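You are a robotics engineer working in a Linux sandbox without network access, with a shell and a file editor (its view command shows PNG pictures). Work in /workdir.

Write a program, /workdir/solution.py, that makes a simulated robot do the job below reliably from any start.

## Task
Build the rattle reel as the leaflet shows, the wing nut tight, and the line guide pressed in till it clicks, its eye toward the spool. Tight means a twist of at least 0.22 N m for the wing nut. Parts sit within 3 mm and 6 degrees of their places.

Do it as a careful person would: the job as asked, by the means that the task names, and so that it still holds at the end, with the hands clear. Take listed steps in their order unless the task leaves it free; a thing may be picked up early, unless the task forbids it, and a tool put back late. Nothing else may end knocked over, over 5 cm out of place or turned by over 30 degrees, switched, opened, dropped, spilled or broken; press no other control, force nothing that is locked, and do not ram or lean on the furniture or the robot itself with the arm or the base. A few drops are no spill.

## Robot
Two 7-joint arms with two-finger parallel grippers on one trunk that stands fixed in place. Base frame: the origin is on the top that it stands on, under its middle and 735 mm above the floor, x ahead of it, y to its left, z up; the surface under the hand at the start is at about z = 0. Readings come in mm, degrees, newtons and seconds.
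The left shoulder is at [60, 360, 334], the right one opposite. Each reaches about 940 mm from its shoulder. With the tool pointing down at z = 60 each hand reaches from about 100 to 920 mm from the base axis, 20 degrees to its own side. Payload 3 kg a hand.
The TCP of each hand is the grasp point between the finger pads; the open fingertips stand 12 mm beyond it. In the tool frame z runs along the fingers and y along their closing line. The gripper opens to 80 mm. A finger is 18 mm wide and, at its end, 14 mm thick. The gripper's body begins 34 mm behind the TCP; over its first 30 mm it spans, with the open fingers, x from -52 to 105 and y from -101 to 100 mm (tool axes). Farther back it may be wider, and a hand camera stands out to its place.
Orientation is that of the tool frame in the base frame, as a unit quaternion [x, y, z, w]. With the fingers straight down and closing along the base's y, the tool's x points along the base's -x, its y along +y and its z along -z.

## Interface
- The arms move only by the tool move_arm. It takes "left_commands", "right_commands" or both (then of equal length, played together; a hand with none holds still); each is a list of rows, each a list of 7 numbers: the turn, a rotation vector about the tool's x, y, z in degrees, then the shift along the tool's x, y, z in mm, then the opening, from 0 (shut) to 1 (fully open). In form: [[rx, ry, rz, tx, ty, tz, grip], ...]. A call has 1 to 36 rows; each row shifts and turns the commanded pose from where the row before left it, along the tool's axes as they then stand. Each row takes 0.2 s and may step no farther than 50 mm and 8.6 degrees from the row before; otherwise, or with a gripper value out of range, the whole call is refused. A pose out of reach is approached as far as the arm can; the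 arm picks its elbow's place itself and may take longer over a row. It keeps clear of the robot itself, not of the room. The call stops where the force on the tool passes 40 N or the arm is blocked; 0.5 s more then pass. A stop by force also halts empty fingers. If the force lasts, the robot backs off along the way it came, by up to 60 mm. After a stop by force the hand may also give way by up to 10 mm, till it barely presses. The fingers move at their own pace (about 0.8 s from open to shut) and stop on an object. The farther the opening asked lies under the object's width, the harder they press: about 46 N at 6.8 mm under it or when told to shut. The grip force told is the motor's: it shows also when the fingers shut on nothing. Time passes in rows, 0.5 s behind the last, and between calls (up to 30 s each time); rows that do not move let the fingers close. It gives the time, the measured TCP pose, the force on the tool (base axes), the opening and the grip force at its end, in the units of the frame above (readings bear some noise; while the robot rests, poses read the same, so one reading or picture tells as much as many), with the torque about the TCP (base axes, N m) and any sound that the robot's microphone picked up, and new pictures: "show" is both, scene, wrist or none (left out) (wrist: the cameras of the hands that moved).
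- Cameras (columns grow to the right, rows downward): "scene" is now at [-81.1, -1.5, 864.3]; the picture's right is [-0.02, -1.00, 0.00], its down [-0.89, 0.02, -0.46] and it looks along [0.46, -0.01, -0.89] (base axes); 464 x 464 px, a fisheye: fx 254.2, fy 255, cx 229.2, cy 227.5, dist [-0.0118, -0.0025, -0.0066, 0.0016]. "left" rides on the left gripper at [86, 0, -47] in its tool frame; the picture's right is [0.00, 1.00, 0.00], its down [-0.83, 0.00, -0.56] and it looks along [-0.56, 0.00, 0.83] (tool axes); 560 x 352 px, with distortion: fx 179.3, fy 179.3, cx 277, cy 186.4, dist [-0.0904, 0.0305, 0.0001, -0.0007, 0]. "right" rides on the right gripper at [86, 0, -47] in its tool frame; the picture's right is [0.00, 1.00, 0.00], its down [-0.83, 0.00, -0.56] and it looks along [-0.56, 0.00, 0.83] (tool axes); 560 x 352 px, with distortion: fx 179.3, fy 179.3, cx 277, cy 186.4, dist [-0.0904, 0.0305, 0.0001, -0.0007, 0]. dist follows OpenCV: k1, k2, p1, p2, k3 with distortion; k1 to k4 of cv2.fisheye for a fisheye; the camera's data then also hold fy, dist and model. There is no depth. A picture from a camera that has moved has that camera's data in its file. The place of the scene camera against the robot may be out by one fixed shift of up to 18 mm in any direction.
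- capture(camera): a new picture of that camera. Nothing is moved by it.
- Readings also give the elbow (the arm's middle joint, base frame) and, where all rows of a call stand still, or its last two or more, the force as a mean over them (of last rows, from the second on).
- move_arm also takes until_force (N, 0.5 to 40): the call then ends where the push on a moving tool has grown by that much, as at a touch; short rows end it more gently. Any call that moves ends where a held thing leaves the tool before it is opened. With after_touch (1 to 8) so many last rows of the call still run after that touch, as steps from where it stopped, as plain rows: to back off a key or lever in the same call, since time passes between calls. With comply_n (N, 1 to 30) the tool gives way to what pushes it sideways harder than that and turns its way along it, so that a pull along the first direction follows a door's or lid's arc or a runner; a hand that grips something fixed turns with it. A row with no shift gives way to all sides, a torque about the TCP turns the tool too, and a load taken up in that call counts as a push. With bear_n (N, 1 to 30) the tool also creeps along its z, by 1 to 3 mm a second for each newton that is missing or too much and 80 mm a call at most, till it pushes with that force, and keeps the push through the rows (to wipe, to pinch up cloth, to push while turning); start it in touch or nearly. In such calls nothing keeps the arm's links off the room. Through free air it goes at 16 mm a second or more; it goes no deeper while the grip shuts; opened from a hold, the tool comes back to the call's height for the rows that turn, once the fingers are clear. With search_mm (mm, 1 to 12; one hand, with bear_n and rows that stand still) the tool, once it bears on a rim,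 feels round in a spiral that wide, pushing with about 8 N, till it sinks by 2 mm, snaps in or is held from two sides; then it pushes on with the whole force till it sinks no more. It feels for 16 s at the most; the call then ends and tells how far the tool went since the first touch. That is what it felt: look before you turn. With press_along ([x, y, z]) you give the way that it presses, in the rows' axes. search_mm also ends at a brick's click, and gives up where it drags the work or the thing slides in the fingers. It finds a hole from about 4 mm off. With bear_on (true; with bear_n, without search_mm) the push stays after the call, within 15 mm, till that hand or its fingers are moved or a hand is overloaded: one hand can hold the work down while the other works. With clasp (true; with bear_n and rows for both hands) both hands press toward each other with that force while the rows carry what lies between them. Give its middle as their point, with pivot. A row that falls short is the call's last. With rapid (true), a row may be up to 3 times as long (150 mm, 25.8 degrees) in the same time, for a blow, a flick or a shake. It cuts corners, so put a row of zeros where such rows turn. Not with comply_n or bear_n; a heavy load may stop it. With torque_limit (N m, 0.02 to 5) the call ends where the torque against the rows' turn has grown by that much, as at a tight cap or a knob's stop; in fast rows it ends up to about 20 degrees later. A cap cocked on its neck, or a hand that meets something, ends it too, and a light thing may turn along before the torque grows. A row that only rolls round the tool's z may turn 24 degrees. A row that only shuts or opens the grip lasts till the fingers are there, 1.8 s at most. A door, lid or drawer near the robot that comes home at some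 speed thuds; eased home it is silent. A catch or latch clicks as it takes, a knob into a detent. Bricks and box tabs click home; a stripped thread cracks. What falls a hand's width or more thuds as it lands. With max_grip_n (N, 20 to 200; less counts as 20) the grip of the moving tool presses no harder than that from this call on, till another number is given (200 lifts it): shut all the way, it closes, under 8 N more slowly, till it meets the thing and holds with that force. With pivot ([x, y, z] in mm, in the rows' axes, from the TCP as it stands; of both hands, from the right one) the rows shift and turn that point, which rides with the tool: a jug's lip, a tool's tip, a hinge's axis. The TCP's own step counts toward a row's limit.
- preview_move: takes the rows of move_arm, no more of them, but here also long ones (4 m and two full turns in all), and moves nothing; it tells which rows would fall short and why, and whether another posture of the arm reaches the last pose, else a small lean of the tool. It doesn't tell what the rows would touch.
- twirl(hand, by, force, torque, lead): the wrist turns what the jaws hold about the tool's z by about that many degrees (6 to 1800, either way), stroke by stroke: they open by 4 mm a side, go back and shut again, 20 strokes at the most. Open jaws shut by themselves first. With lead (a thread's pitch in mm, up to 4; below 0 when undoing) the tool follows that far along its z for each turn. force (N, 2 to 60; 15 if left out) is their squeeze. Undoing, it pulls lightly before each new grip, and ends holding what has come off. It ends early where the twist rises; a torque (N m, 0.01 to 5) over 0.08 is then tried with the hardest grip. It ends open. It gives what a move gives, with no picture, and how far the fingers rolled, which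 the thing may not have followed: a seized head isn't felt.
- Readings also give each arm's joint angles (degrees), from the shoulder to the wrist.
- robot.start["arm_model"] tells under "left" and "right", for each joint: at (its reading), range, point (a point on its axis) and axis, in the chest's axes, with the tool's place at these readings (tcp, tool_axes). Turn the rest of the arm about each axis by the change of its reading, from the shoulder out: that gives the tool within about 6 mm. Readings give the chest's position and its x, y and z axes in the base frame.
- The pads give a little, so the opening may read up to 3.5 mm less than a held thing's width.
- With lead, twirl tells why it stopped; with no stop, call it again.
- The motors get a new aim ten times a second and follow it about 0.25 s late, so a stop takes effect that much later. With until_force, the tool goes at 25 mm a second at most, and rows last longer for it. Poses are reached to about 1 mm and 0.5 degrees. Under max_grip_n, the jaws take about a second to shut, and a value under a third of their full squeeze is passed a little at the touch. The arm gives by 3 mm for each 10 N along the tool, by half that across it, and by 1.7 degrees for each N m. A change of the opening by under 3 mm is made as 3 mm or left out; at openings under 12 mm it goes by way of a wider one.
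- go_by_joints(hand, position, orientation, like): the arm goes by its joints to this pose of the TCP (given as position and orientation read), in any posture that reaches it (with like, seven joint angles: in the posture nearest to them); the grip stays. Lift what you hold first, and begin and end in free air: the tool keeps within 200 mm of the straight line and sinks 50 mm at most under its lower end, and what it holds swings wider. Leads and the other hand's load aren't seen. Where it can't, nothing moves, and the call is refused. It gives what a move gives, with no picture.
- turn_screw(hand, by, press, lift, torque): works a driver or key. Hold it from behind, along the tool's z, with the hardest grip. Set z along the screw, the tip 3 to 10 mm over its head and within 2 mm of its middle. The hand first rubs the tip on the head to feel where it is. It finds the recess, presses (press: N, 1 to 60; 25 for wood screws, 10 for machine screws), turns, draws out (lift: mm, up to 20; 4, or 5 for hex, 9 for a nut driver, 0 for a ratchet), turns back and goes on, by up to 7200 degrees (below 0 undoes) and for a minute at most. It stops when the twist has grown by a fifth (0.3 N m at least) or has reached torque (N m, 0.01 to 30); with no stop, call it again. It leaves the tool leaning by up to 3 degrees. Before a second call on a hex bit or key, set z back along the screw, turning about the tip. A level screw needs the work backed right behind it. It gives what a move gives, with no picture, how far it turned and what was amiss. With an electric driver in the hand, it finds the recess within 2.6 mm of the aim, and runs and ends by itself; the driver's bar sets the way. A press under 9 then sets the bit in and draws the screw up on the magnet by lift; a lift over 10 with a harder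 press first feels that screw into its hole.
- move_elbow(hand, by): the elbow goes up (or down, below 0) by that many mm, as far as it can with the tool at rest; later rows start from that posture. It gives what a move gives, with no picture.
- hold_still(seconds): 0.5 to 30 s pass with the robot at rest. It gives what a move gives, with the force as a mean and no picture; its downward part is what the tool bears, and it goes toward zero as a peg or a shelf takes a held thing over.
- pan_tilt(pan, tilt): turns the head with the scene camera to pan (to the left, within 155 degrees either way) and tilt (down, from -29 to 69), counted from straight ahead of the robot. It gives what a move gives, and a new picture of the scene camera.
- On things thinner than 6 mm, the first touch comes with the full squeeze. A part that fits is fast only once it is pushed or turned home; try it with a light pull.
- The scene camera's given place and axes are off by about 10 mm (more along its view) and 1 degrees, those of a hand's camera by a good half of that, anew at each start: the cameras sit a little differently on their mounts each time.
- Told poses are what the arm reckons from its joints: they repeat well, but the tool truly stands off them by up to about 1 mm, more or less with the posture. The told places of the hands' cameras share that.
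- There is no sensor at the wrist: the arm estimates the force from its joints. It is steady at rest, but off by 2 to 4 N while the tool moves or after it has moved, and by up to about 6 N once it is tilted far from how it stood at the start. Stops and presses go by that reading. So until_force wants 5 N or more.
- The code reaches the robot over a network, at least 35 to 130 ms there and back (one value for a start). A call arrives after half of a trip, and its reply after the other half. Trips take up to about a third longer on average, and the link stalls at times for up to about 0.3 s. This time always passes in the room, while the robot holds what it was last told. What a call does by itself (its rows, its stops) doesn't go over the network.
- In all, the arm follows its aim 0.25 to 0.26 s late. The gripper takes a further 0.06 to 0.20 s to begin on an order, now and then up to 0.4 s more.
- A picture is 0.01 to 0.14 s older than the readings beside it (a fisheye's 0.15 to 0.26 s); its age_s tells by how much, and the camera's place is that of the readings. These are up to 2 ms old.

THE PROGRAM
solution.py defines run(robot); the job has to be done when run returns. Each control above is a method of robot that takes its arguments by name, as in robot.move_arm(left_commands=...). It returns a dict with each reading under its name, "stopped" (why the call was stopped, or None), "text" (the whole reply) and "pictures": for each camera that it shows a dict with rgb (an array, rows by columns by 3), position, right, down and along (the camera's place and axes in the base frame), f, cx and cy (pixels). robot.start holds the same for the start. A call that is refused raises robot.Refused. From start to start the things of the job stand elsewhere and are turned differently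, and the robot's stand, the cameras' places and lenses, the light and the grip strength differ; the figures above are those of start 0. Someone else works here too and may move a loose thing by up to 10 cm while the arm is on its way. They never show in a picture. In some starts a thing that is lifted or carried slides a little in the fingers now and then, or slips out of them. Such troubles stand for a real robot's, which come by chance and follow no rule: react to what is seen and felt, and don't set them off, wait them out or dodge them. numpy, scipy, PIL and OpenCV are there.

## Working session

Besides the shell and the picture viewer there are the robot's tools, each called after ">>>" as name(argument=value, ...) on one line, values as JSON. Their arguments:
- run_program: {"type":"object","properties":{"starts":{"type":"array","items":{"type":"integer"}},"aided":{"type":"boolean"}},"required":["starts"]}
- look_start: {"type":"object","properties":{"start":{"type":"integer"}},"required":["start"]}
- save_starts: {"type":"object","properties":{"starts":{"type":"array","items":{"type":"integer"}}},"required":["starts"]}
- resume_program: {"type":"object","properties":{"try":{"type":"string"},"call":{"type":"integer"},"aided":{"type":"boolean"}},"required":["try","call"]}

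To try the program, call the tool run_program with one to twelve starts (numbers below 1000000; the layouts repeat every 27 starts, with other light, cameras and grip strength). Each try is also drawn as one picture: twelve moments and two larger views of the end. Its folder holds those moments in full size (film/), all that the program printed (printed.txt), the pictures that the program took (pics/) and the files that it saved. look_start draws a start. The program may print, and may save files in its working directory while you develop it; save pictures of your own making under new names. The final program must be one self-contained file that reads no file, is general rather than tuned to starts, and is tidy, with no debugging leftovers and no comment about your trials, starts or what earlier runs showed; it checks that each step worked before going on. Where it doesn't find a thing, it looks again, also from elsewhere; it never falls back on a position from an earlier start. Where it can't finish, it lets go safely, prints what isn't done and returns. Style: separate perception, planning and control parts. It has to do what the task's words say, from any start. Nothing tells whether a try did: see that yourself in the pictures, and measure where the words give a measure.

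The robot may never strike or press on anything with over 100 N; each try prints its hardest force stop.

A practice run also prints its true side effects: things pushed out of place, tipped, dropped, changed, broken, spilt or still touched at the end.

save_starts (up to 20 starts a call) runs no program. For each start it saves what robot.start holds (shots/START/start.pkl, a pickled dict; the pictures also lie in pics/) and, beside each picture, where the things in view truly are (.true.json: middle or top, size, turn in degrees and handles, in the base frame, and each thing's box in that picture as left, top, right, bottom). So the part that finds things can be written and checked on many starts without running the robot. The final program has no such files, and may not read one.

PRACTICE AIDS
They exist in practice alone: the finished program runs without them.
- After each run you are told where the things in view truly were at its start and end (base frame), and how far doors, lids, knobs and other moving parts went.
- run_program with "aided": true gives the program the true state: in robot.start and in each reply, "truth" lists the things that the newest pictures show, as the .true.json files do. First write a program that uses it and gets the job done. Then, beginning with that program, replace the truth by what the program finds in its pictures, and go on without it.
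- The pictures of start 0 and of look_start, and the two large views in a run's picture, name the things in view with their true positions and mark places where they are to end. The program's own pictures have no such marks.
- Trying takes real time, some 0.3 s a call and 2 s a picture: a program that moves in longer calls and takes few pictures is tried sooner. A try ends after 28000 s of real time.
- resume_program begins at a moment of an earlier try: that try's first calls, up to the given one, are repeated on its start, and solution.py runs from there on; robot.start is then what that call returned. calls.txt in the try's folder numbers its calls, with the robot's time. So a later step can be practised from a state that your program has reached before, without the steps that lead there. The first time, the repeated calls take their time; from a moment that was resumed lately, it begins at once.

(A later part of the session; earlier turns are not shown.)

```bash
cd /workdir && cat src/g_job.py
```

```text
# ======================================================================================
# The job
# ======================================================================================

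class Step(NamedTuple):
    """A part's seat on what carries it, and the heights over the seat at which it has to find its way in."""

    name: str
    carrier: str
    at: tuple
    rims: tuple
    fall: float = 0.0
    fall_cost: float = 0.1

    @property
    def headroom(self):
        return self.rims[0] + 10


STEPS = [
    Step("spacer", "bracket", (*AXLE_AT, 19), (97,), 75, 0.01),
    Step("bushing", "bracket", (*AXLE_AT, 31), (85,)),
    Step("red half", "bracket", (*AXLE_AT, 31), (85, 69), 16, 0.03),
    *(Step("bell", "red half", (*at, DISC_TOP), (29, 11), 8) for at in BELL_PINS),
    *(Step("rung", "red half", (*at, 4), (8,)) for at in RUNG_HOLES),
    Step("cream half", "red half", (0, 0, 44), (41, 25, 12)),
    Step("washer", "bracket", (*AXLE_AT, 100), (16,), 6, 0.05),
    Step("wing nut", "bracket", (*AXLE_AT, 103), (13,)),
    Step("guide", "bracket", (*GUIDE_HOLE_AT, 10), (9,)),
]
SCATTERED = {"red half": 1, "cream half": 1, "bell": 3, "spacer": 1, "wing nut": 1}
TRIES = 10

# Places of the hands over the board for a look at everything: x, y, z, heading, lean.
LOOKOUTS = {
    "right": [(200, -70, 190, -20, -25), (230, -10, 170, 90, -10), (200, -50, 190, 190, -20)],
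    "left": [(-90, -20, 190, 180, -25), (-40, -50, 170, -90, -10), (20, -10, 190, 0, -25), (-60, -20, 190, 80, -15)],
}
SEARCH_SPOTS = [(x, y, 0) for y in (-60, -230, 90) for x in (0, -170, 170, -340, 340)]


class Builder:
    """Takes the leaflet's steps one by one."""

    def __init__(self, robot):
        self.robot = robot
        self.scene = Scene(find_board(View(robot.start["pictures"]["scene"], Mount())))
        self.rig = Rig(robot, self.scene)
        self.arms = self.rig.arms
        self.last_seen = {}

    def look_out(self, hand):
        arm, views = self.arms[hand], []
        for x, y, z, heading, lean in LOOKOUTS[hand]:
            if self.rig.travel(arm, self.scene.board.pose @ Pose([x, y, z], tool_down(heading, lean)), floor=150):
                views.append(arm.look())
        return views

    def survey(self):
        scene = self.scene
        for arm in self.arms.values():
            arm.move([arm.aim.shifted(max(350 - arm.aim.p[2], 0) * EZ)])
        views = {hand: self.look_out(hand) for hand in LOOKOUTS}
        for hand in HANDS:
            board, bracket = scene.board.at(scene.board.pose), scene.bracket.at(scene.bracket.pose)
            calibrate(views[hand], board, bracket)
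            if hand == HANDS[0]:
                scene.board.pose, scene.bracket.pose = (b.pose.shifted(-board.pose.p[2] * EZ) for b in (board, bracket))
            self.arms[hand].correct(scene.bracket.pose.p - bracket.pose.p)
            for view in views[hand]:
                view.drift = view.drift + self.arms[hand].offset
            learn_board_colour(views[hand], scene)
        views = views["left"] + views["right"]
        scene.leaflet.pose = scene.board.pose @ LEAFLET_BEHIND_BOARD
        locate_leaflet(views, scene)
        scene.loose = [Body(SHAPES[name], scene.board.pose @ Pose(at), name) for name in HOLDERS for at in HOLDERS[name]]
        for name, count in SCATTERED.items():
            scene.search(views, name, count)

    def looks_at(self, place, count, wanted=lambda arm, pose: True):
        """Views of the place from different sides, as they are taken."""
        headings = []
        for arm, pose in viewpoints(place, list(self.arms.values()), Relief(self.scene.solids())):
            heading = twist_of(pose.R)
            if len(headings) < count and all(abs(wrap(heading - other)) > 70 for other in headings) and wanted(arm, pose):
                if self.rig.travel(arm, pose):
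                    headings.append(heading)
                    yield self.rig.look(arm, place)

    def find_near(self, name, spot, count):
        views, place = [], np.array([*spot[:2], 60.0])
        for view in self.looks_at(place, count):
            views.append(view)
            if len(views) > 1 and self.scene.search(views, name, near=place, reach=180, least=0.45):
                return True
        return False

    def find(self, name):
        """Looks for a part round where it was last seen, then from the lookouts, then spot by spot."""
        scene = self.scene
        return bool(name in self.last_seen and self.find_near(name, self.last_seen[name], 3)
                    or scene.search([view for hand in LOOKOUTS for view in self.look_out(hand)], name)
                    or any(self.find_near(name, spot, 2) for spot in scene.board.pose(SEARCH_SPOTS)))

    def goal_of(self, step):
        carrier = self.scene.fitted(step.carrier)
        seat = carrier.pose @ Pose(step.at)
        if step.name == "bell":
            pins = [carrier.pose @ Pose([*at, DISC_TOP]) for at in BELL_PINS]
            free = [pin for pin in pins if all(np.linalg.norm(pin.p - body.pose.p) > 8 for body in self.scene.built)]
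            seat = min(free, key=lambda pin: np.linalg.norm(pin.p - self.arms["right"].chain.shoulder))
        period = 15 if step.name == "wing nut" else PERIODS.get(step.name, 15)
        seats = [seat @ Pose(R=turn(EZ, yaw)) for yaw in range(0, 360, period)]
        return Goal(seats, [0.0] * len(seats), step.fall, step.fall_cost, step.name == "wing nut")

    def choose(self, step, goal, shortcut):
        parts = [part for part in self.scene.loose if part.name == step.name][:3]
        for detours in (0, 2):
            plans = [plan(part, goal, self.scene, list(self.arms.values()), detours, shortcut) for part in parts]
            choices = min(filter(None, plans), key=lambda choices: choices.best().cost, default=None)
            if choices and (detours or choices.best().cost < EASY_ENOUGH):
                return choices
        if parts:
            self.last_seen[step.name] = parts[0].middle
            self.scene.loose.remove(parts[0])
        raise Mishap(f"no {step.name} is seen where a hand can take it")

    def fetch(self, choices, headroom):
        """Takes the part in a hand by the best transfer that the arm can follow; gives that, or None."""
        scene, rig, part = self.scene, self.rig, choices.part
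        for _ in range(24):
            transfer = choices.best()
            if transfer is None:
                break
            arm, grip = self.arms[transfer.hand], transfer.grip
            pick, place = part.pose @ grip.pose, transfer.seat @ grip.pose
            arm.opening = grip.width + ROOM_TO_TAKE
            if not rig.travel(arm, pick.shifted((max(part.highest + 32, 82) - pick.p[2]) * EZ), [pick]):
                choices.reject(transfer, placing=False)
            elif not rig.can_carry(arm, pick, place.shifted(headroom * EZ), place.shifted(transfer.fall * EZ)):
                choices.reject(transfer, placing=True)
            else:
                self.last_seen[part.name] = part.middle
                if not scene.confirm(rig.look(arm, part.middle), part):
                    raise Mishap(f"the {part.name} isn't where it was")
                if np.linalg.norm((part.pose @ grip.pose).p - pick.p) > 3.5:
                    raise Mishap(f"the {part.name} lies a little off")
                taken = arm.take(part, grip)
                scene.loose.remove(part)
                if not taken:
                    raise Mishap(f"the fingers missed the {part.name}")
                return transfer
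        for arm in self.arms.values():
            rig.park(arm)
        return None

    def check_hold(self, arm):
        if not arm.holds():
            name, arm.held = arm.held.name, None
            self.last_seen[name] = arm.pose.p
            arm.set_opening(arm.grip.width + ROOM_TO_LEAVE)
            raise Mishap(f"the {name} slipped out of the fingers")

    def carry(self, arm, seat, headroom):
        self.check_hold(arm)
        place = seat @ arm.held.pose.inverse()
        arrived = self.rig.travel(arm, place.shifted(headroom * EZ))
        self.check_hold(arm)
        if not arrived:
            raise Mishap(f"the arm didn't get there with the {arm.held.name}")

    def put_aside(self, arm, transfer):
        scene, part = self.scene, arm.held
        self.carry(arm, transfer.seat, transfer.fall + 25)
        arm.lower(transfer.seat @ part.pose.inverse(), end=transfer.fall - 0.5)
        arm.let_go()
        arm.rise(50, 20.0)
        self.last_seen[part.name] = transfer.seat.p
        scene.search([self.rig.look(arm, transfer.seat.p)], part.name, near=transfer.seat.p, reach=70)

    def free_hand(self, arm):
        """Puts down what the hand still holds after a mishap."""
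        part, = arm.load()
        goal = goal_aside(part, self.scene, list(self.arms.values()))
        grip = arm.grip._replace(pose=arm.held.pose.inverse())
        choices = Choices(part, goal, self.scene, [arm], [grip], held=True) if goal.seats else None
        while arm.held:
            transfer = choices and choices.best()
            if not transfer:
                raise Stuck(f"there is no place to put the {part.name} down")
            try:
                self.put_aside(arm, transfer)
            except Mishap:
                choices.reject(transfer, placing=True)

    def align(self, arm, step, seat):
        """Brings the held part over its seat and looks at it; gives the pose of the tool that has it in the seat."""
        scene, carrier = self.scene, self.scene.fitted(step.carrier)
        self.carry(arm, carrier.pose @ seat, step.headroom)
        view = self.rig.look(arm, carrier.pose(seat.p) + step.rims[0] * EZ)
        held, = arm.load()
        self.held_share = refit_held(view, held, arm.grip, scene.solids())
        arm.held.pose = arm.pose.inverse() @ held.pose
        if step.carrier == "red half":
            scene.refit_spool([view], [held])
        return carrier.pose @ seat @ arm.held.pose.inverse()

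    def fit_part(self, arm, step, transfer):
        scene, carrier = self.scene, self.scene.fitted(step.carrier)
        seat = carrier.pose.inverse() @ transfer.seat
        if step.name == "wing nut":
            roll = arm.chain.postures([transfer.seat @ transfer.grip.pose])[0][0, 6]
            seat = seat @ Pose(R=turn(EZ, arm.room_to_roll(roll)[0]))
        for _ in range(3):
            place = self.align(arm, step, seat)
            if step.name == "wing nut":
                done = self.screw(arm, place, step.rims[0])
            elif step.name == "guide":
                done = self.press(arm, place, step.rims[0])
            else:
                done = arm.insert(place, step.rims, transfer.fall)
            self.check_hold(arm)
            if done:
                break
            arm.rise(place.p[2] + step.headroom - arm.aim.p[2])
        else:
            raise Mishap(f"the {step.name} won't go in")
        part = arm.held.at(carrier.pose @ seat)
        arm.let_go()
        scene.built.append(part)
        arm.rise(max(place.p[2] + step.headroom, 150) - arm.aim.p[2], 20.0)
        self.verify(arm, part)

    def verify(self, arm, part):
        """Checks, from other sides if need be, that the part sits in its place and isn't anywhere else."""
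        scene, views = self.scene, []

        def in_sight(other, pose):
            points = part.pose(part.shape.corners)
            hidden = sum(body.hides(pose(CAMERA_IN_TOOL.p), points) for body in scene.solids(part))
            return np.mean(hidden == 0) > 0.3

        for view in itertools.chain([self.rig.look(arm, part.middle)], self.looks_at(part.middle, 3, in_sight)):
            views.append(view)
            if scene.shows(view, part):
                return
        hanging = scene.hanging(views, part)
        if hanging:
            scene.loose.append(hanging)
        if hanging or scene.search(views, part.name, near=part.middle, reach=200, least=SURE):
            scene.built.remove(part)
            raise Mishap(f"the {part.name} didn't stay in its place")
        print(f"The {part.name} was felt to go in, but can't be seen there.")

    def place_part(self, step, shortcut):
        """One move of the step's part: to its seat if it can go there, else aside. Gives what came of it."""
        scene = self.scene
        if sum(body.name == step.name for body in scene.loose + scene.built) < sum(s.name == step.name for s in STEPS):
            self.find(step.name)
        goal = self.goal_of(step)
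        choices = self.choose(step, goal, shortcut)
        transfer = self.fetch(choices, step.headroom if choices.goal is goal else 40)
        if transfer is None:
            return "out of reach"
        if choices.goal is goal:
            self.fit_part(self.arms[transfer.hand], step, transfer)
            return "fitted"
        self.put_aside(self.arms[transfer.hand], transfer)
        return "aside"

    def move_away(self, part):
        choices = choices_aside(part, self.scene, list(self.arms.values()))
        transfer = choices and self.fetch(choices, 40)
        if transfer:
            self.put_aside(self.arms[transfer.hand], transfer)

    def attempt(self, action, *arguments):
        """Gives what the action gives; after a mishap, it frees the hands and gives None."""
        try:
            return action(*arguments)
        except Mishap as mishap:
            print(f"Trying again: {mishap}.")
        for arm in self.arms.values():
            if arm.held:
                self.free_hand(arm)
        return None

    def make_room(self):
        """Moves the later parts that lie awkwardly to better places, while the spool isn't yet in the way."""
        for attempt in range(6):
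            awkward = [part for part in self.scene.loose if part.name in ("bell", "cream half", "wing nut")
                       and hard_to_take(part, self.scene, list(self.arms.values()))]
            if not awkward:
                break
            self.attempt(self.move_away, awkward[attempt % len(awkward)])

    def build(self, step):
        if step.name == "red half":
            self.make_room()
        outcome = None
        for _ in range(TRIES):
            outcome = self.attempt(self.place_part, step, outcome != "out of reach")
            if outcome == "fitted":
                return
        raise Stuck(f"the {step.name} isn't in its place")

    def screw(self, arm, place, rim):
        return True

    def press(self, arm, place, rim):
        print("  short", arm.lower(place, (rim,)), arm.force)
        for force in (15, 25, 35):
            arm.move([place.shifted(-8 * EZ)], step=1.0, until_force=force)
            print("  press", force, arm.pose.p - place.p, arm.force, arm.reply["text"][:150], {k: v for k, v in arm.reply.items() if "sound" in k})
            if arm.pose.p[2] < place.p[2] + 1:
                break
        return True
```

```bash
cd /workdir && cat src/f_control.py
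```

```text
# ======================================================================================
# Control
# ======================================================================================

class Stuck(Exception):
    """A step that the robot can't do."""


class Mishap(Exception):
    """Something that went wrong, which a new try may put right."""


class Arm:
    """One arm: its readings, the pose that it was last told, and its camera."""

    def __init__(self, robot, hand):
        self.robot, self.hand = robot, hand
        self.mount, self.chain = Mount(), Chain(robot.start, hand)
        self.held, self.grip, self.parked = None, None, False
        self.offset = np.zeros(3)
        self.read(robot.start)
        self.aim = self.pose
        self.opening = FULL_OPENING if self.width > 75 else self.width

    def read(self, reply):
        def reading(name):
            return np.array(reply[f"{self.hand}_{name}"], float)

        self.reply = reply
        self.pose = Pose(reading("position") + self.offset, Rotation.from_quat(reading("orientation")).as_matrix())
        self.width = float(reading("width"))
        self.force, self.torque = reading("wrist_force"), reading("wrist_torque")
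        self.joints = reading("joint angles")

    def rows_through(self, poses, step=48.0, swing=8.4):
        """Rows that lead from the aim through the poses, each with the aim that it leaves."""
        rows, start = [], self.aim
        for goal in poses:
            spin = Rotation.from_matrix(start.R.T @ goal.R).as_rotvec(degrees=True)
            count = int(max(np.linalg.norm(goal.p - start.p) / step, np.linalg.norm(spin) / swing)) + 1
            shift, R = (goal.p - start.p) / count, Rotation.from_rotvec(spin / count, degrees=True).as_matrix()
            for _ in range(count):
                row = [*(spin / count), *(shift @ start.R), self.opening / FULL_OPENING]
                start = Pose(start.p + shift, start.R @ R)
                rows.append(([float(x) for x in row], start))
        return rows

    def send(self, rows, **options):
        self.read(self.robot.move_arm(**{f"{self.hand}_commands": rows}, **options))
        return not self.reply["stopped"] and "out of reach" not in self.reply["text"]

    def move(self, poses, step=48.0, swing=8.4, **options):
        """Goes through the poses; tells whether the arm got to the end."""
        rows = self.rows_through(poses, step, swing)
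        for first in range(0, len(rows), 36):
            chunk = rows[first:first + 36]
            before, self.aim = self.aim, chunk[-1][1]
            if not self.send([row for row, _ in chunk], **options):
                self.resume_from_stop(before)
                return False
            self.follow_reading()
        return True

    def resume_from_stop(self, before):
        if "row's line" in (self.reply["stopped"] or "") and np.allclose(before.R, self.aim.R, atol=1e-3):
            way = unit(self.aim.p - before.p)
            self.aim = self.aim.shifted(way * (way @ (self.pose.p - self.aim.p)))
            if np.linalg.norm(self.aim.p - self.pose.p) < 2.0:
                return
        self.aim = self.pose

    def follow_reading(self):
        """Draws the reckoned aim toward the reading: in free air the arm keeps that close to it."""
        spin = Rotation.from_matrix(self.pose.R @ self.aim.R.T).as_rotvec()
        gap = self.pose.p - self.aim.p
        if np.linalg.norm(self.force) < 6.0:
            self.aim = Pose(self.pose.p - np.clip(0.7 * gap, -0.45, 0.45),
                            Rotation.from_rotvec(0.25 * spin).as_matrix() @ self.aim.R)

    def can_follow(self, poses):
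        stride = len(poses) // 16 + 1
        poses = poses[:2] + poses[2:-3:stride] + poses[2:][-3:]
        rows = [row for row, _ in self.rows_through(poses, step=600.0, swing=90.0)]
        try:
            return "fall short" not in self.robot.preview_move(**{f"{self.hand}_commands": rows})["text"]
        except self.robot.Refused:
            return False

    def unwind(self, goal):
        """Gets out of a cramped posture: high up by any way, and from there to the goal joint by joint."""
        up = self.aim.shifted(max(190 - self.aim.p[2], 0) * EZ)
        out = unit((up.p - self.chain.shoulder) * [1, 1, 0])
        for z, reach in itertools.product((340, 280, 240), (0, 50, 100)):
            way = [up, Pose([*(up.p + reach * out)[:2], max(z, up.p[2])], up.R)]
            if self.can_follow(way) and self.move(way):
                self.read(self.robot.go_by_joints(
                    hand=self.hand, position=goal.p.tolist(), like=self.chain.postures([goal])[0][0].tolist(),
                    orientation=Rotation.from_matrix(goal.R).as_quat().tolist()))
                self.aim = self.pose
                return not self.reply["stopped"]
        return False

    def room_to_roll(self, roll):
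        """How far a tool that points down can turn to the left and to the right from this angle of the last joint."""
        below, above = roll - self.chain.limits[0, 6] - 18, self.chain.limits[1, 6] - roll - 18
        return (above, below) if self.chain.roll_sense > 0 else (below, above)

    def still_row(self):
        return [0.0] * 6 + [self.opening / FULL_OPENING]

    def set_opening(self, opening, **options):
        self.opening = float(np.clip(opening, 0, FULL_OPENING))
        self.send([self.still_row()] * 2, **options)

    def rise(self, by, step=5.0):
        return self.move([self.aim.shifted(by * EZ)], step=step)

    def lower(self, goal, rims=(), end=0.0):
        """Feels its way down to end mm over the goal, slowest near the rims; gives how far it fell short."""
        heights = [max(self.aim.p[2] - goal.p[2], end + 0.1)]
        while heights[-1] > end:
            near = min(abs(heights[-1] - 1 - rim) for rim in (*rims, 0)) < 4
            heights.append(max(heights[-1] - (1.5 if near else 4.5), end))
        self.move([goal.shifted(height * EZ) for height in heights[1:]], until_force=8)
        return self.pose.p[2] - goal.p[2] - end

    def take(self, part, grip):
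        """Comes down on the part from right above it, pinches it and lifts it; tells whether it has it."""
        pick = part.pose @ grip.pose
        self.move([pick.shifted((part.highest + 18 - pick.p[2]) * EZ)])
        if self.lower(pick) < 2.5:
            pose = self.pose.inverse() @ part.pose
            self.set_opening(0)
            if -4.5 < self.width - grip.width < 3.5 and self.width > 1.0:
                self.held = part.at(pose.shifted(-pose(grip.pinch)[1] * EY))
                self.grip = grip._replace(width=self.width)
                self.rise(26)
                return True
            self.set_opening(max(grip.width, self.width) + ROOM_TO_TAKE)
        self.rise(part.highest + 30 - self.aim.p[2], 10.0)
        return False

    def holds(self):
        return self.width > max(self.grip.width - 5.0, 1.0)

    def let_go(self):
        self.set_opening(max(self.width, self.grip.width) + 1 + ROOM_TO_LEAVE)
        self.held = None
        self.rise(12, 4.0)

    def insert(self, place, rims, end):
        """Lowers the held part over its rims, pecking round the place where it meets one."""
        self.move([place.shifted((rims[0] + 4) * EZ)], step=4.0)
        pecks = [r * toward(a + first) for r, first in ((0.9, 0), (1.7, 30)) for a in (0, 180, 60, 240, 120, 300)]
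        for shift in [np.zeros(3), *pecks]:
            if shift.any():
                self.move([Pose([*self.aim.p[:2], self.pose.p[2] + 3], place.R),
                           Pose([*(place.p + shift)[:2], self.pose.p[2] + 3], place.R)])
            if self.lower(place.shifted(shift), rims, end) < 2.0 or not self.holds():
                return self.holds()
        return False

    def look(self):
        self.send([self.still_row()], show="wrist")
        view = View(self.reply["pictures"][self.hand], self.mount, self.pose.shifted(-self.offset), self.width)
        view.drift = self.offset.copy()
        return view

    def correct(self, offset):
        """Takes note of how far the tool truly stands off its told place."""
        self.pose, self.aim = self.pose.shifted(offset - self.offset), self.aim.shifted(offset - self.offset)
        self.offset = offset.copy()

    def load(self):
        return [] if self.held is None else [self.held.at(self.pose @ self.held.pose)]

    def cloud(self):
        """Points on the hand and on what it holds, in the tool's frame."""
        held = [] if self.held is None else [self.held.pose(self.held.shape.skin(4.0))]
        opening = round(max(self.width, self.opening))
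        return np.vstack([palm_points(), finger_points(opening, opening), *held])


class Rig:
    """Both arms, moved round the things of the scene; one is parked while the other works."""

    PARKS = {"left": (-15.0, 380.0, 430.0), "right": (-85.0, 520.0, 380.0)}
    CRUISE = 85.0

    def __init__(self, robot, scene):
        self.scene = scene
        self.arms = {hand: Arm(robot, hand) for hand in HANDS}

    def travel(self, arm, goal, then=(), floor=CRUISE):
        """Takes the hand to the goal by a clear way, if it can then go on; tells whether it got there."""
        for other in self.arms.values():
            if other is not arm and not other.parked:
                self.park(other)
        return self.drive(arm, goal, then, floor)

    def ways(self, arm, start, joints, goal, cloud, floor=CRUISE):
        hubs = [self.scene.board.pose([x, 0, 0]) for x in (0, 200)] + [arm.chain.shoulder + 430 * EX]
        return routes(arm.chain, joints, start, goal, cloud, Relief(self.scene.solids()), floor, hubs)

    def drive(self, arm, goal, then, floor):
        for way in self.ways(arm, arm.aim, arm.joints, goal, arm.cloud(), floor):
            if arm.can_follow(way + list(then)):
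                arm.parked = False
                return arm.move(way)
        return False

    def can_carry(self, arm, pick, above, place):
        """Whether the arm, which stands over the pick, can go on from there to the place."""
        ways = self.ways(arm, pick, arm.joints, above, arm.cloud(), self.CRUISE + 50)
        return any(arm.can_follow([pick, *way, place]) for way in ways)

    def look(self, arm, focus):
        """A picture from the hand, whose place is put right by the board and the bracket in it."""
        view = arm.look()
        self.scene.register(view, focus, arm.load())
        arm.correct(view.drift)
        return view

    def park(self, arm):
        bearing, radius, z = self.PARKS[arm.hand]
        place = arm.chain.shoulder + radius * toward(bearing)
        rest = Pose([*place[:2], z], tool_down(bearing))
        arm.parked = self.drive(arm, rest, (), 150.0) or arm.unwind(rest)
        if not arm.parked:
            raise Stuck(f"the {arm.hand} arm can't get out of the way")
```

```bash
cd /workdir && cat src/e_plan.py
```

```text
# ======================================================================================
# Planning: room, reach and routes
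# ======================================================================================

class Relief:
    """The height of all that stands on the table, on a 1 mm grid, grown sideways by some margins."""

    MARGINS = (1, 3, 6, 12)
    CORNER, CELLS = np.array([-250.0, -950.0]), np.array([1350, 1600])

    def __init__(self, bodies):
        hulls = [body.pose(hull) for body in bodies for hull in body.shape.hulls]
        hulls.sort(key=lambda hull: hull[:, 2].max())
        levels = [np.zeros(self.CELLS[::-1], np.float32) for _ in self.MARGINS]
        for hull in hulls:
            outline = cv2.convexHull(np.rint((hull[:, :2] - self.CORNER) * 8).astype(np.int32))
            top = max(float(hull[:, 2].max()), 0.0)
            for margin, level in zip(self.MARGINS, levels):
                cv2.fillConvexPoly(level, outline, top, cv2.LINE_8, 3)
                if margin > 1:
                    cv2.polylines(level, [outline], True, top, 2 * margin - 1, cv2.LINE_8, 3)
        self.levels = np.array(levels).reshape(len(levels), -1)

    def rise(self, points):
        """How far the points must rise to be clear, for each margin (below 0: room to spare)."""
        col, row = (np.clip(points[:, k] - self.CORNER[k] + 0.5, 0, self.CELLS[k] - 1).astype(int) for k in (0, 1))
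        return (self.levels.take(row * self.CELLS[0] + col, 1) - points[:, 2]).max(1)


@functools.lru_cache(maxsize=None)
def palm_points():
    """Points on the hand behind the fingers, with some room to spare."""
    shape = Shape().solid_box((-22, -103, -62), (22, 103, -32)).solid_box((-32, -103, -104), (32, 103, -62))
    shape.solid_box((-56, -19, -90), (-22, 19, -43.5))
    shape.solid_box((-35, -12, -8), (35, 12, 8), Pose([55, 0, -80.5], turn(EY, -21)))
    shape.solid_box((-16, -17, -16), (16, 17, 17), Pose([92.4, 0, -67], turn(EY, -34)))
    points = np.vstack([shape.skin(6.0), Shape().solid_cylinder(52, -180, -104).skin(14.0)])
    return points[shape.distance(points + 2 * EZ) > -1.5]


@functools.lru_cache(maxsize=64)
def finger_points(opening, shut):
    """Points on all that the fingers sweep from the opening to where they shut."""
    shape = Shape()
    for side in (-1, 1):
        inner, outer = side * shut / 2, side * opening / 2
        shape.solid_box((-9, inner, -6.5), (9, outer + side * 14.5, FINGERTIP))
        shape.solid_box((-10.5, inner + side * 8, -14), (10.5, outer + side * 21, -6.5))
        shape.solid_box((-10.5, inner + side * 12, -34), (10.5, outer + side * 26.5, -14))
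    return shape.skin(3.0)


class Chain:
    """An arm's joints: in what posture it holds a pose of the tool, and how hard that is."""

    BALL = unit([p for p in itertools.product((-1, 0, 1), repeat=3) if any(p)])
    # Spots on the hand, and how far the robot keeps the wrist and each of them from its own axes.
    SPOTS = np.array([(0, 0, -240), (0, 80, -50), (0, -80, -50), (90, 0, -67), (0, 0, 0)])
    FROM_OTHER_ARM = (225, 192, 130, 130, 122, 120)
    FROM_MAST = (140, 125, 90, 90, 85, 95)

    def __init__(self, start, hand):
        model = start["arm_model"][hand]
        chest = Pose(start["chest position"], np.array(start["chest axes"]).T)
        self.rest, self.limits = np.array(model["at"], float), np.array(model["range"], float).T
        self.points, self.axes = chest(model["point"]), np.array(model["axis"]) @ chest.R.T
        self.tool = chest @ Pose(model["tcp"], np.array(model["tool_axes"]).T)
        self.shoulder = self.points[0]
        self.roll_sense = -np.sign(self.axes[6] @ self.tool.axis)

    def forward(self, joints):
        """Points and axes of the joints, and places and axes of the tool, for rows of joint angles."""
        R, t = np.tile(np.eye(3), (len(joints), 1, 1)), np.zeros((len(joints), 3))
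        points, axes = [], []
        for k in range(7):
            points.append(R @ self.points[k] + t)
            axes.append(R @ self.axes[k])
            spin = Rotation.from_rotvec(axes[k] * (joints[:, [k]] - self.rest[k]), degrees=True).as_matrix()
            R, t = spin @ R, points[k] + np.einsum("nij,nj->ni", spin, t - points[k])
        return np.stack(points, 1), np.stack(axes, 1), R @ self.tool.p + t, R @ self.tool.R

    def postures(self, poses):
        """Joint angles for the poses with the elbow up, and a strain that is infinite out of reach."""
        p, R = np.array([pose.p for pose in poses]), np.array([pose.R for pose in poses])
        joints = np.tile([0.0, 15.0, 0.0, 120.0, 0.0, 45.0, 0.0], (len(poses), 1))
        bearing = np.array([self.bearing(pose) - self.bearing(self.tool) for pose in poses])
        twist = np.array([twist_of(pose.R) - twist_of(self.tool.R) for pose in poses])
        joints[:, 0] = self.rest[0] + self.axes[0, 2] * bearing
        joints[:, 6] = self.rest[6] + self.roll_sense * (twist - bearing)
        for _ in range(25):
            points, axes, at, facing = self.forward(joints)
            miss = np.c_[p - at, 300 * Rotation.from_matrix(R @ facing.transpose(0, 2, 1)).as_rotvec()]
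            J = np.concatenate([np.cross(axes, at[:, None] - points), 300 * axes], 2) * [[1], [1], [0], *[[1]] * 4]
            pull = np.linalg.solve(J.transpose(0, 2, 1) @ J + 150 * np.eye(6), miss[:, :, None])
            joints += np.clip(np.degrees(J @ pull)[:, :, 0], -20, 20)
            joints[:, 3] = joints[:, 3].clip(30, 185)
        middle = self.limits.mean(0)
        joints[:, 6] = middle[6] + wrap(joints[:, 6] - middle[6])
        room = np.minimum(joints - self.limits[0], self.limits[1] - joints)
        room[:, 3] = np.minimum(room[:, 3] + 1, joints[:, 3] - 38)
        strain = 1.5 * (np.maximum(1 - room / [20, 20, 20, 14, 60, 20, 60], 0) ** 2).sum(1)
        spots = np.concatenate([points[:, [5]], p[:, None] + np.einsum("nij,kj->nki", R, self.SPOTS)], 1)
        for centre, needs in ((self.shoulder * [1, -1, 0], self.FROM_OTHER_ARM), (0 * EZ, self.FROM_MAST)):
            gaps = np.linalg.norm((spots - centre)[:, :, :2], axis=2)
            strain += (np.maximum(needs - gaps + 12, 0).max(1) / 16) ** 2
        return joints, np.where((np.linalg.norm(miss, axis=1) < 3) & (room.min(1) > 2), strain, np.inf)

    def bearing(self, pose):
        return heading_of(pose([0, 0, -210]) - self.shoulder)

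    def link_points(self, joints):
        """For each posture, points on the wrist and the forearm."""
        points, axes, _, _ = self.forward(joints)
        elbow, wrist, flange = points[:, 3], points[:, 5], points[:, 6]
        head = flange + axes[:, 6] * ((wrist - flange) * axes[:, 6]).sum(1, keepdims=True)
        balls = [(head, 72), (wrist, 85), (0.7 * wrist + 0.3 * elbow, 85), (0.35 * wrist + 0.65 * elbow, 75)]
        return np.concatenate([centre[:, None] + r * self.BALL for centre, r in balls], 1)


def twist_of(R):
    """The heading of a tool, once it is swung back to point straight down."""
    return heading_of(turn_between(R[:, 2], -EZ) @ -R[:, 0])


def sweep(chain, start, goal, roll):
    """Poses from start to goal, turning the way round in which the last joint rolls by about roll."""
    wanted = chain.roll_sense * roll + chain.bearing(goal) - chain.bearing(start)
    first = twist_of(start.R)
    twist = wanted + wrap(twist_of(goal.R) - first - wanted)
    swings = [Rotation.from_matrix(turn_between(-EZ, pose.axis)).as_rotvec() for pose in (start, goal)]
    count = 1 + int(max(np.linalg.norm(goal.p - start.p) / 42, abs(twist) / 7.5,
                        np.degrees(np.linalg.norm(swings[1] - swings[0])) / 7.5))
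    return [Pose(start.p + t * (goal.p - start.p),
                 Rotation.from_rotvec((1 - t) * swings[0] + t * swings[1]).as_matrix() @ tool_down(first + t * twist))
            for t in np.arange(1, count + 1) / count]


def routes(chain, joints, start, goal, cloud, relief, floor, hubs):
    """Ways from start to goal that go up, across and down, clear of everything; the shortest first.

    None of them folds the elbow to its end: the arm gets round that by postures which it can't leave.
    """
    first_fold = chain.postures([start])[0][0, 3]
    for hub in [None, *hubs]:
        stops = [goal]
        if hub is not None:
            halfway = sweep(chain, start, goal, chain.postures([goal])[0][0, 6] - joints[6])
            stops.insert(0, Pose([*hub[:2], max(start.p[2], goal.p[2])], tool_down(twist_of(halfway[len(halfway) // 2].R))))
        way, roll = [start], joints[6]
        for stop, posture in zip(stops, chain.postures(stops)[0]):
            way += sweep(chain, way[-1], stop, posture[6] - roll)
            roll = posture[6]
        links = chain.link_points(chain.postures(way)[0])
        heights = []
        for pose, link in zip(way, links):
            points = pose(cloud)
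            rise = max(relief.rise(points)[-1] + 10, floor - points[:, 2].min(), relief.rise(link)[0])
            heights.append(pose.p[2] + rise)
        heights = np.array(heights)
        ends = np.linspace(max(start.p[2], heights[0]), max(goal.p[2], heights[-1]), len(way))
        level = np.maximum(ends, np.minimum(np.maximum.accumulate(heights), np.maximum.accumulate(heights[::-1])[::-1]))
        way = [Pose([*pose.p[:2], z], pose.R) for pose, z in zip(way, level)] + [goal]
        if level.max() < 460 and chain.postures(way)[0][:, 3].max() < max(chain.limits[1, 3], first_fold + 1):
            yield way


# ======================================================================================
# Planning: grips
# ======================================================================================

class Hold(NamedTuple):
    """Where a part is pinched to be fitted."""

    width: float            # between the pads
    height: float           # of the pinch on the part's axis
    depth: float            # of the pinch along the fingers, from the TCP
    first: float = 0.0      # a heading of the tool, in the part's frame, that it can be pinched from
    period: int = 15        # of these headings


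# The hubs of the halves have facets, and turn in the fingers unless they are pinched on two of them.
HOLDS = {
    "spacer": Hold(24, 7, 7),
    "bushing": Hold(12.5, 60, 4),
    "red half": Hold(22, 38.5, 6, 7.5),
    "bell": Hold(14, 10.5, 7),
    "rung": Hold(9.9, 45, 6),
    "cream half": Hold(26, 20, 6.5, 7.5),
    "washer": Hold(26, 1.5, 7.5),
    "wing nut": Hold(17.8, 5.8, 8, 0, 180),
    "guide": Hold(12.6, 33, 5, 0, 180),
}
LEANS = (0, 10, -10, 20, -20, 31, -31, 43, -43, 54, -54, 66, -66)
ROOM_TO_TAKE, ROOM_TO_LEAVE = 14.0, 8.0
EASY_ENOUGH, TOO_HARD = 8.0, 18.0
SPOOL_ROOM = 122.0


class Grip(NamedTuple):
    """The tool and the middle of the pinch, in the frame of the part that is held."""

    pose: Pose
    pinch: np.ndarray
    width: float
    cost: float = 0.0


class Goal(NamedTuple):
    """The poses in which a part may be put down, each with a cost."""

    seats: list
    costs: list
    fall: float = 0.0       # how far above the seat it may be let go
    fall_cost: float = 0.1  # for each mm of that
    square: bool = False    # whether the tool has to stand on the part's axis


class Transfer(NamedTuple):
    """One way to take a part to its goal."""

    hand: str
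    grip: Grip
    seat: Pose
    fall: float
    cost: float


@functools.lru_cache(maxsize=None)
def fitting_grips(name):
    """All grips by the part's hold in which only the pads touch it."""
    hold, grips = HOLDS[name], []
    hand = np.vstack([finger_points(hold.width + ROOM_TO_TAKE, hold.width + 3.6), palm_points()])
    for lean, side, shallow in itertools.product(LEANS, (0, 2.5, -2.5, 4.5, -4.5, 6, -6), (0, 2)):
        clear = {}
        for heading in np.arange(hold.first, 360, hold.period):
            R = tool_down(heading, lean)
            pose = Pose(hold.height * EZ - R @ [side, 0, hold.depth + shallow], R)
            alike = heading % PERIODS.get(name, hold.period)
            if alike not in clear:
                clear[alike] = SHAPES[name].distance(pose(hand)).min() > 1.45
            if clear[alike]:
                grips.append(Grip(pose, hold.height * EZ, hold.width, abs(lean) / 25 + (side / 4) ** 2 + 0.3 * shallow))
    return grips


def square_grips(name):
    """The fitting grips in which the tool stands on the part's axis."""
    return [grip for grip in fitting_grips(name) if np.hypot(*grip.pose([0, 0, -100])[:2]) < 1]


def rough_grips(part, ground):
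    """Pinches of any two opposite spots of a small part as it lies: enough to shift it or stand it up."""
    skin, grips = part.pose(part.shape.skin(1.3)), []
    first = part.pose.yaw % 15 if part.pose.tilt > 10 or part.name in PERIODS else 0.0
    for heading, lean in itertools.product(first + np.arange(0, 360, 15), (0, 15, -15, 31, -30, -43)):
        R = tool_down(heading, lean)
        points = (skin - part.middle) @ R
        for x, tip in itertools.product(np.arange(-18, 19, 1.0), ground + np.array([1.0, 4.0, BOARD_TOP + 2])):
            z = (tip + 9 * abs(R[2, 0]) - part.middle[2] - R[2, 0] * x) / R[2, 2] - FINGERTIP
            between = points[(np.abs(points[:, 0] - x) < 9.3) & (points[:, 2] - z < FINGERTIP + 0.3)] - [x, 0, z]
            if pinch := opposite_spots(between):
                middle, width = pinch
                tool = Pose(part.middle + R @ [x, middle[1], z], R)
                spot, rim = tool(middle * [1, 0, 1]), min(9 - abs(middle[0]), FINGERTIP - middle[2], 6.0)
                cost = 2 + abs(lean) / 40 + (6 - rim) ** 2 / 8 + np.linalg.norm(spot - part.middle) / 10
                cost += 0.1 * abs(middle[0]) + 2.5 * (part.pose.tilt > 45 and abs(R[:, 1] @ part.pose.R[:, 0]) < 0.99)
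                grips.append(Grip(part.pose.inverse() @ tool, part.pose.local(spot), width, cost))
    return grips


def opposite_spots(points):
    """Where pads that close along y meet the points, if they do so opposite each other: (middle, width)."""
    if len(points) < 30:
        return None
    low, high = points[:, 1].min(), points[:, 1].max()
    on_pad = points[(np.abs(points[:, 0]) < 6.5) & (points[:, 2] < FINGERTIP - 2.3) & (points[:, 2] > -4)]
    sides = [on_pad[np.abs(on_pad[:, 1] - y) < 0.35] for y in (low, high)]
    if not all(len(side) for side in sides) or high - low > 50:
        return None
    gaps = np.linalg.norm((sides[0][:, None] - sides[1])[:, :, ::2], axis=2)
    if gaps.min() > 4.5:
        return None
    k, m = np.nonzero(gaps < gaps.min() + 1)
    return (sides[0][k] + sides[1][m]).mean(0) / 2, round(high - low)


def room_cost(relief, tool, fingers, fall, fall_cost):
    """What it costs to have the hand so near to things, and how far it is best raised for that."""
    if tool.axis[2] > -0.38 or abs(tool.R[2, 1]) > 0.45:
        return np.inf, 0.0
    rise = np.maximum(relief.rise(tool(fingers))[:3, None] + 0.9, relief.rise(tool(palm_points()))[1:] + 0.5).clip(0)
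    cost = np.where(rise <= fall, np.add.outer([1.5, 0.3, 0.0], [1.0, 0.25, 0.0]) + fall_cost * rise, np.inf)
    return cost.min() + 4 * abs(tool.R[2, 1]), rise.ravel()[cost.argmin()]


def efforts(grips, frames, arms, relief, room, fall=0.0, fall_cost=0.0):
    """For each grip on a part in each frame: the tool's axes, each arm's cost, and the fall."""
    tools = [frame @ grip.pose for grip in grips for frame in frames]
    axes = np.array([tool.R.ravel() for tool in tools])
    widths = np.repeat([grip.width for grip in grips], len(frames))

    def groups(*columns):
        return np.unique(np.rint(np.c_[columns] + 0.123), axis=0, return_index=True, return_inverse=True)[1:]

    firsts, group = groups(20 * axes, [3 * tool.p for tool in tools], widths)
    near, falls = np.array([room_cost(relief, tools[k], finger_points(widths[k] + room, widths[k]), fall, fall_cost)
                            for k in firsts])[group.ravel()].T
    costs, usable = np.tile(near, (len(arms), 1)), np.flatnonzero(np.isfinite(near))
    if len(usable):
        firsts, group = groups(20 * axes[usable], [frames[k % len(frames)].p for k in usable])
        poses = [tools[k].shifted(height * EZ) for height in (0, 90) for k in usable[firsts]]
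        for cost, arm in zip(costs, arms):
            joints, strain = arm.chain.postures(poses)
            cost[usable] += (2 * strain + np.abs(joints[:, 6] - arm.joints[6]) / 500).reshape(2, -1).max(0)[group.ravel()]
    shape = (len(grips), len(frames))
    return axes.reshape(*shape, 9), costs.reshape(-1, *shape), falls.reshape(shape)


class Choices:
    """The ways to take a part to a goal, ranked by the room for the hand and the ease of the arm."""

    def __init__(self, part, goal, scene, arms, grips, most=None, held=False):
        """most limits the grips that are tried at the goal; held says that the part is in the hand already."""
        self.part, self.goal, self.arms = part, goal, arms
        relief = Relief(scene.solids(without=part))
        self.pick_axes, picks, _ = efforts(grips, [part.pose], arms, relief, ROOM_TO_TAKE)
        picks = picks[:, :, 0] + np.add.outer([0.6 * arm.parked for arm in arms], [grip.cost for grip in grips])
        picks = np.zeros_like(picks) if held else picks
        kept = np.argsort(picks.min(0))[:max((picks.min(0) < TOO_HARD).sum(), 1)]
        if most:
            kinds = np.c_[8 * self.pick_axes[kept, 0], [grips[k].width / 10 for k in kept]]
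            firsts = np.unique(np.rint(kinds), axis=0, return_index=True)[1]
            kept = kept[np.sort(firsts)][:most]
        self.grips, self.picks, self.pick_axes = [grips[k] for k in kept], picks[:, kept], self.pick_axes[kept, 0]
        self.place_axes, self.places, self.falls = efforts(self.grips, goal.seats, arms, relief, ROOM_TO_LEAVE,
                                                           goal.fall, goal.fall_cost)
        self.places += goal.costs

    def best(self):
        total = self.picks[:, :, None] + self.places
        a, g, s = np.unravel_index(total.argmin(), total.shape)
        if total[a, g, s] < TOO_HARD:
            return Transfer(self.arms[a].hand, self.grips[g], self.goal.seats[s], self.falls[g, s], total[a, g, s])
        return None

    def reject(self, transfer, placing):
        """Rules out the pick or the placing of this transfer, and makes those like it dearer."""
        frame, axes, costs = ((transfer.seat, self.place_axes, self.places) if placing else
                              (self.part.pose, self.pick_axes, self.picks))
        gaps = np.degrees(np.linalg.norm(axes - (frame.R @ transfer.grip.pose.R).ravel(), axis=-1)) / np.sqrt(2)
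        costs[[arm.hand for arm in self.arms].index(transfer.hand)] += np.where(gaps < 3, np.inf, 3 * np.exp(-(gaps / 40) ** 2))

    def avoid(self, seat):
        """Makes this seat, and those like it, dearer."""
        for k, other in enumerate(self.goal.seats):
            gap = np.linalg.norm(other.p - seat.p) / 40 + np.linalg.norm(other.R - seat.R)
            self.places[:, :, k] += np.inf if other is seat else 2 * np.exp(-gap ** 2)


def free_spots(part, scene, arms, count):
    """Level places on the board or the bracket with room round them, within easy reach of both arms."""
    relief = Relief(scene.solids(without=part))
    spots = scene.board.pose(grid(120, 10, (2 * EX, EY)))
    spots[:, 2] = scene.ground(spots)
    foot = np.hypot(*part.shape.corners[:, :2].T).max()
    round_about = np.array([r * toward(a) for r in np.linspace(0, 1, 6) for a in range(0, 360, 20)])
    spots = np.array([spot for spot in spots
                      if np.linalg.norm(spot - part.middle) > 40 and spot[2] < 40
                      and np.linalg.norm((spot - scene.axle)[:2]) > SPOOL_ROOM
                      and np.ptp(scene.ground(spot + 0.9 * foot * round_about)) < 1
                      and relief.rise(spot + (part.shape.radius + 12) * round_about)[2] < 1]).reshape(-1, 3)
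    if not len(spots):
        return []
    costs = np.array([max(relief.rise(spot + 110 * round_about)[0] - 35, 0) / 60 for spot in spots])
    for arm in arms:
        poses = [Pose(spot + 70 * EZ, tool_down(heading_of(spot - arm.chain.shoulder))) for spot in spots]
        costs += np.minimum(arm.chain.postures(poses)[1], 3)
    chosen = []
    for spot in spots[np.argsort(costs)]:
        if len(chosen) < count and all(np.linalg.norm(spot - other) > 55 for other in chosen):
            chosen.append(spot)
    return chosen


def goal_aside(part, scene, arms):
    """Places to put a part down for a new grip: on its foot, or tipped so little that it drops onto it."""
    tilts, fall = {0: 0.0}, 3.0
    if part.pose.tilt > 45:
        tilts = {0: 0.0, round(part.pose.tilt): 6.0}
        if part.shape.middle[2] < 12:
            tilts, fall = {12: 0.0, 26: 0.7, round(part.pose.tilt): 6.0}, 36.0
    spots = free_spots(part, scene, arms, 5)
    stances = [(turn(EZ, yaw) @ turn(EX, tilt), tilts[tilt]) for tilt in tilts for yaw in range(0, 360, 30)]
    return Goal([resting(part.shape, spot, R) for spot in spots for R, _ in stances],
                [0.15 * k + cost for k in range(len(spots)) for _, cost in stances], fall, fall_cost=0.1)


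def hard_to_take(part, scene, arms):
    """Whether a hand will have trouble with the part where it lies, once the spool stands on the axle."""
    spool = Body(Shape().solid_cylinder(DISC_RADIUS, 0, AXLE_TOP), Pose(scene.axle))
    relief = Relief([spool, *(body for body in scene.solids(without=part) if body.name != "red half")])
    grips = square_grips(part.name) if part.name == "wing nut" else fitting_grips(part.name)
    costs = efforts(grips, [part.pose], arms, relief, ROOM_TO_TAKE)[1][:, :, 0] + [grip.cost for grip in grips]
    return part.pose.tilt > 45 or costs.min() > 4.0


def choices_aside(part, scene, arms):
    """The ways to put a loose part aside, by any grip; None if there is no room."""
    goal = goal_aside(part, scene, arms)
    rough = rough_grips(part, scene.ground(part.middle[None])[0]) if part.shape.radius < 40 else []
    return Choices(part, goal, scene, arms, fitting_grips(part.name) + rough, most=40) if goal.seats else None


def plan(part, goal, scene, arms, detours=2, shortcut=True):
    """Choices that take the part to the goal, or else aside to where it can be taken from; or None."""
    direct = Choices(part, goal, scene, arms, (square_grips if goal.square else fitting_grips)(part.name))
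    best = direct.best() if shortcut else None
    if not detours or best and best.cost < EASY_ENOUGH:
        return direct if best else None
    aside, start = choices_aside(part, scene, arms), part.pose
    if aside:
        for _ in range(6):
            transfer = aside.best()
            if transfer is None or best and transfer.cost > best.cost - 2:
                break
            lying = transfer.seat.tilt > 45
            foot = [*transfer.seat.p[:2], part.at(transfer.seat).lowest]
            part.pose = transfer.seat if lying else upright(foot, transfer.seat.yaw)
            onward = plan(part, goal, scene, arms, detours - 1 if lying else 0)
            part.pose = start
            if onward:
                return aside
            aside.avoid(transfer.seat)
    return direct if best else None


def viewpoints(place, arms, relief, heights=(70, 130)):
    """Arms and poses of their tools for a look at the place, the easiest first."""
    poses = [Pose(place + height * EZ, tool_down(heading, lean))
             for height in heights for heading in range(0, 360, 30) for lean in (-35, -15, 10)]
    poses = [pose for pose in poses
             if max(relief.rise(pose(points))[-1] for points in (palm_points(), finger_points(40, 40))) < -8]
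    ranked = [(strain + 0.5 * arm.parked + pose.p[2] / 200 + abs(joints[6] - arm.joints[6]) / 400, arm, pose)
              for arm in arms if poses for pose, joints, strain in zip(poses, *arm.chain.postures(poses))]
    return [(arm, pose) for cost, arm, pose in sorted(ranked, key=lambda item: item[0]) if cost < 5]
```

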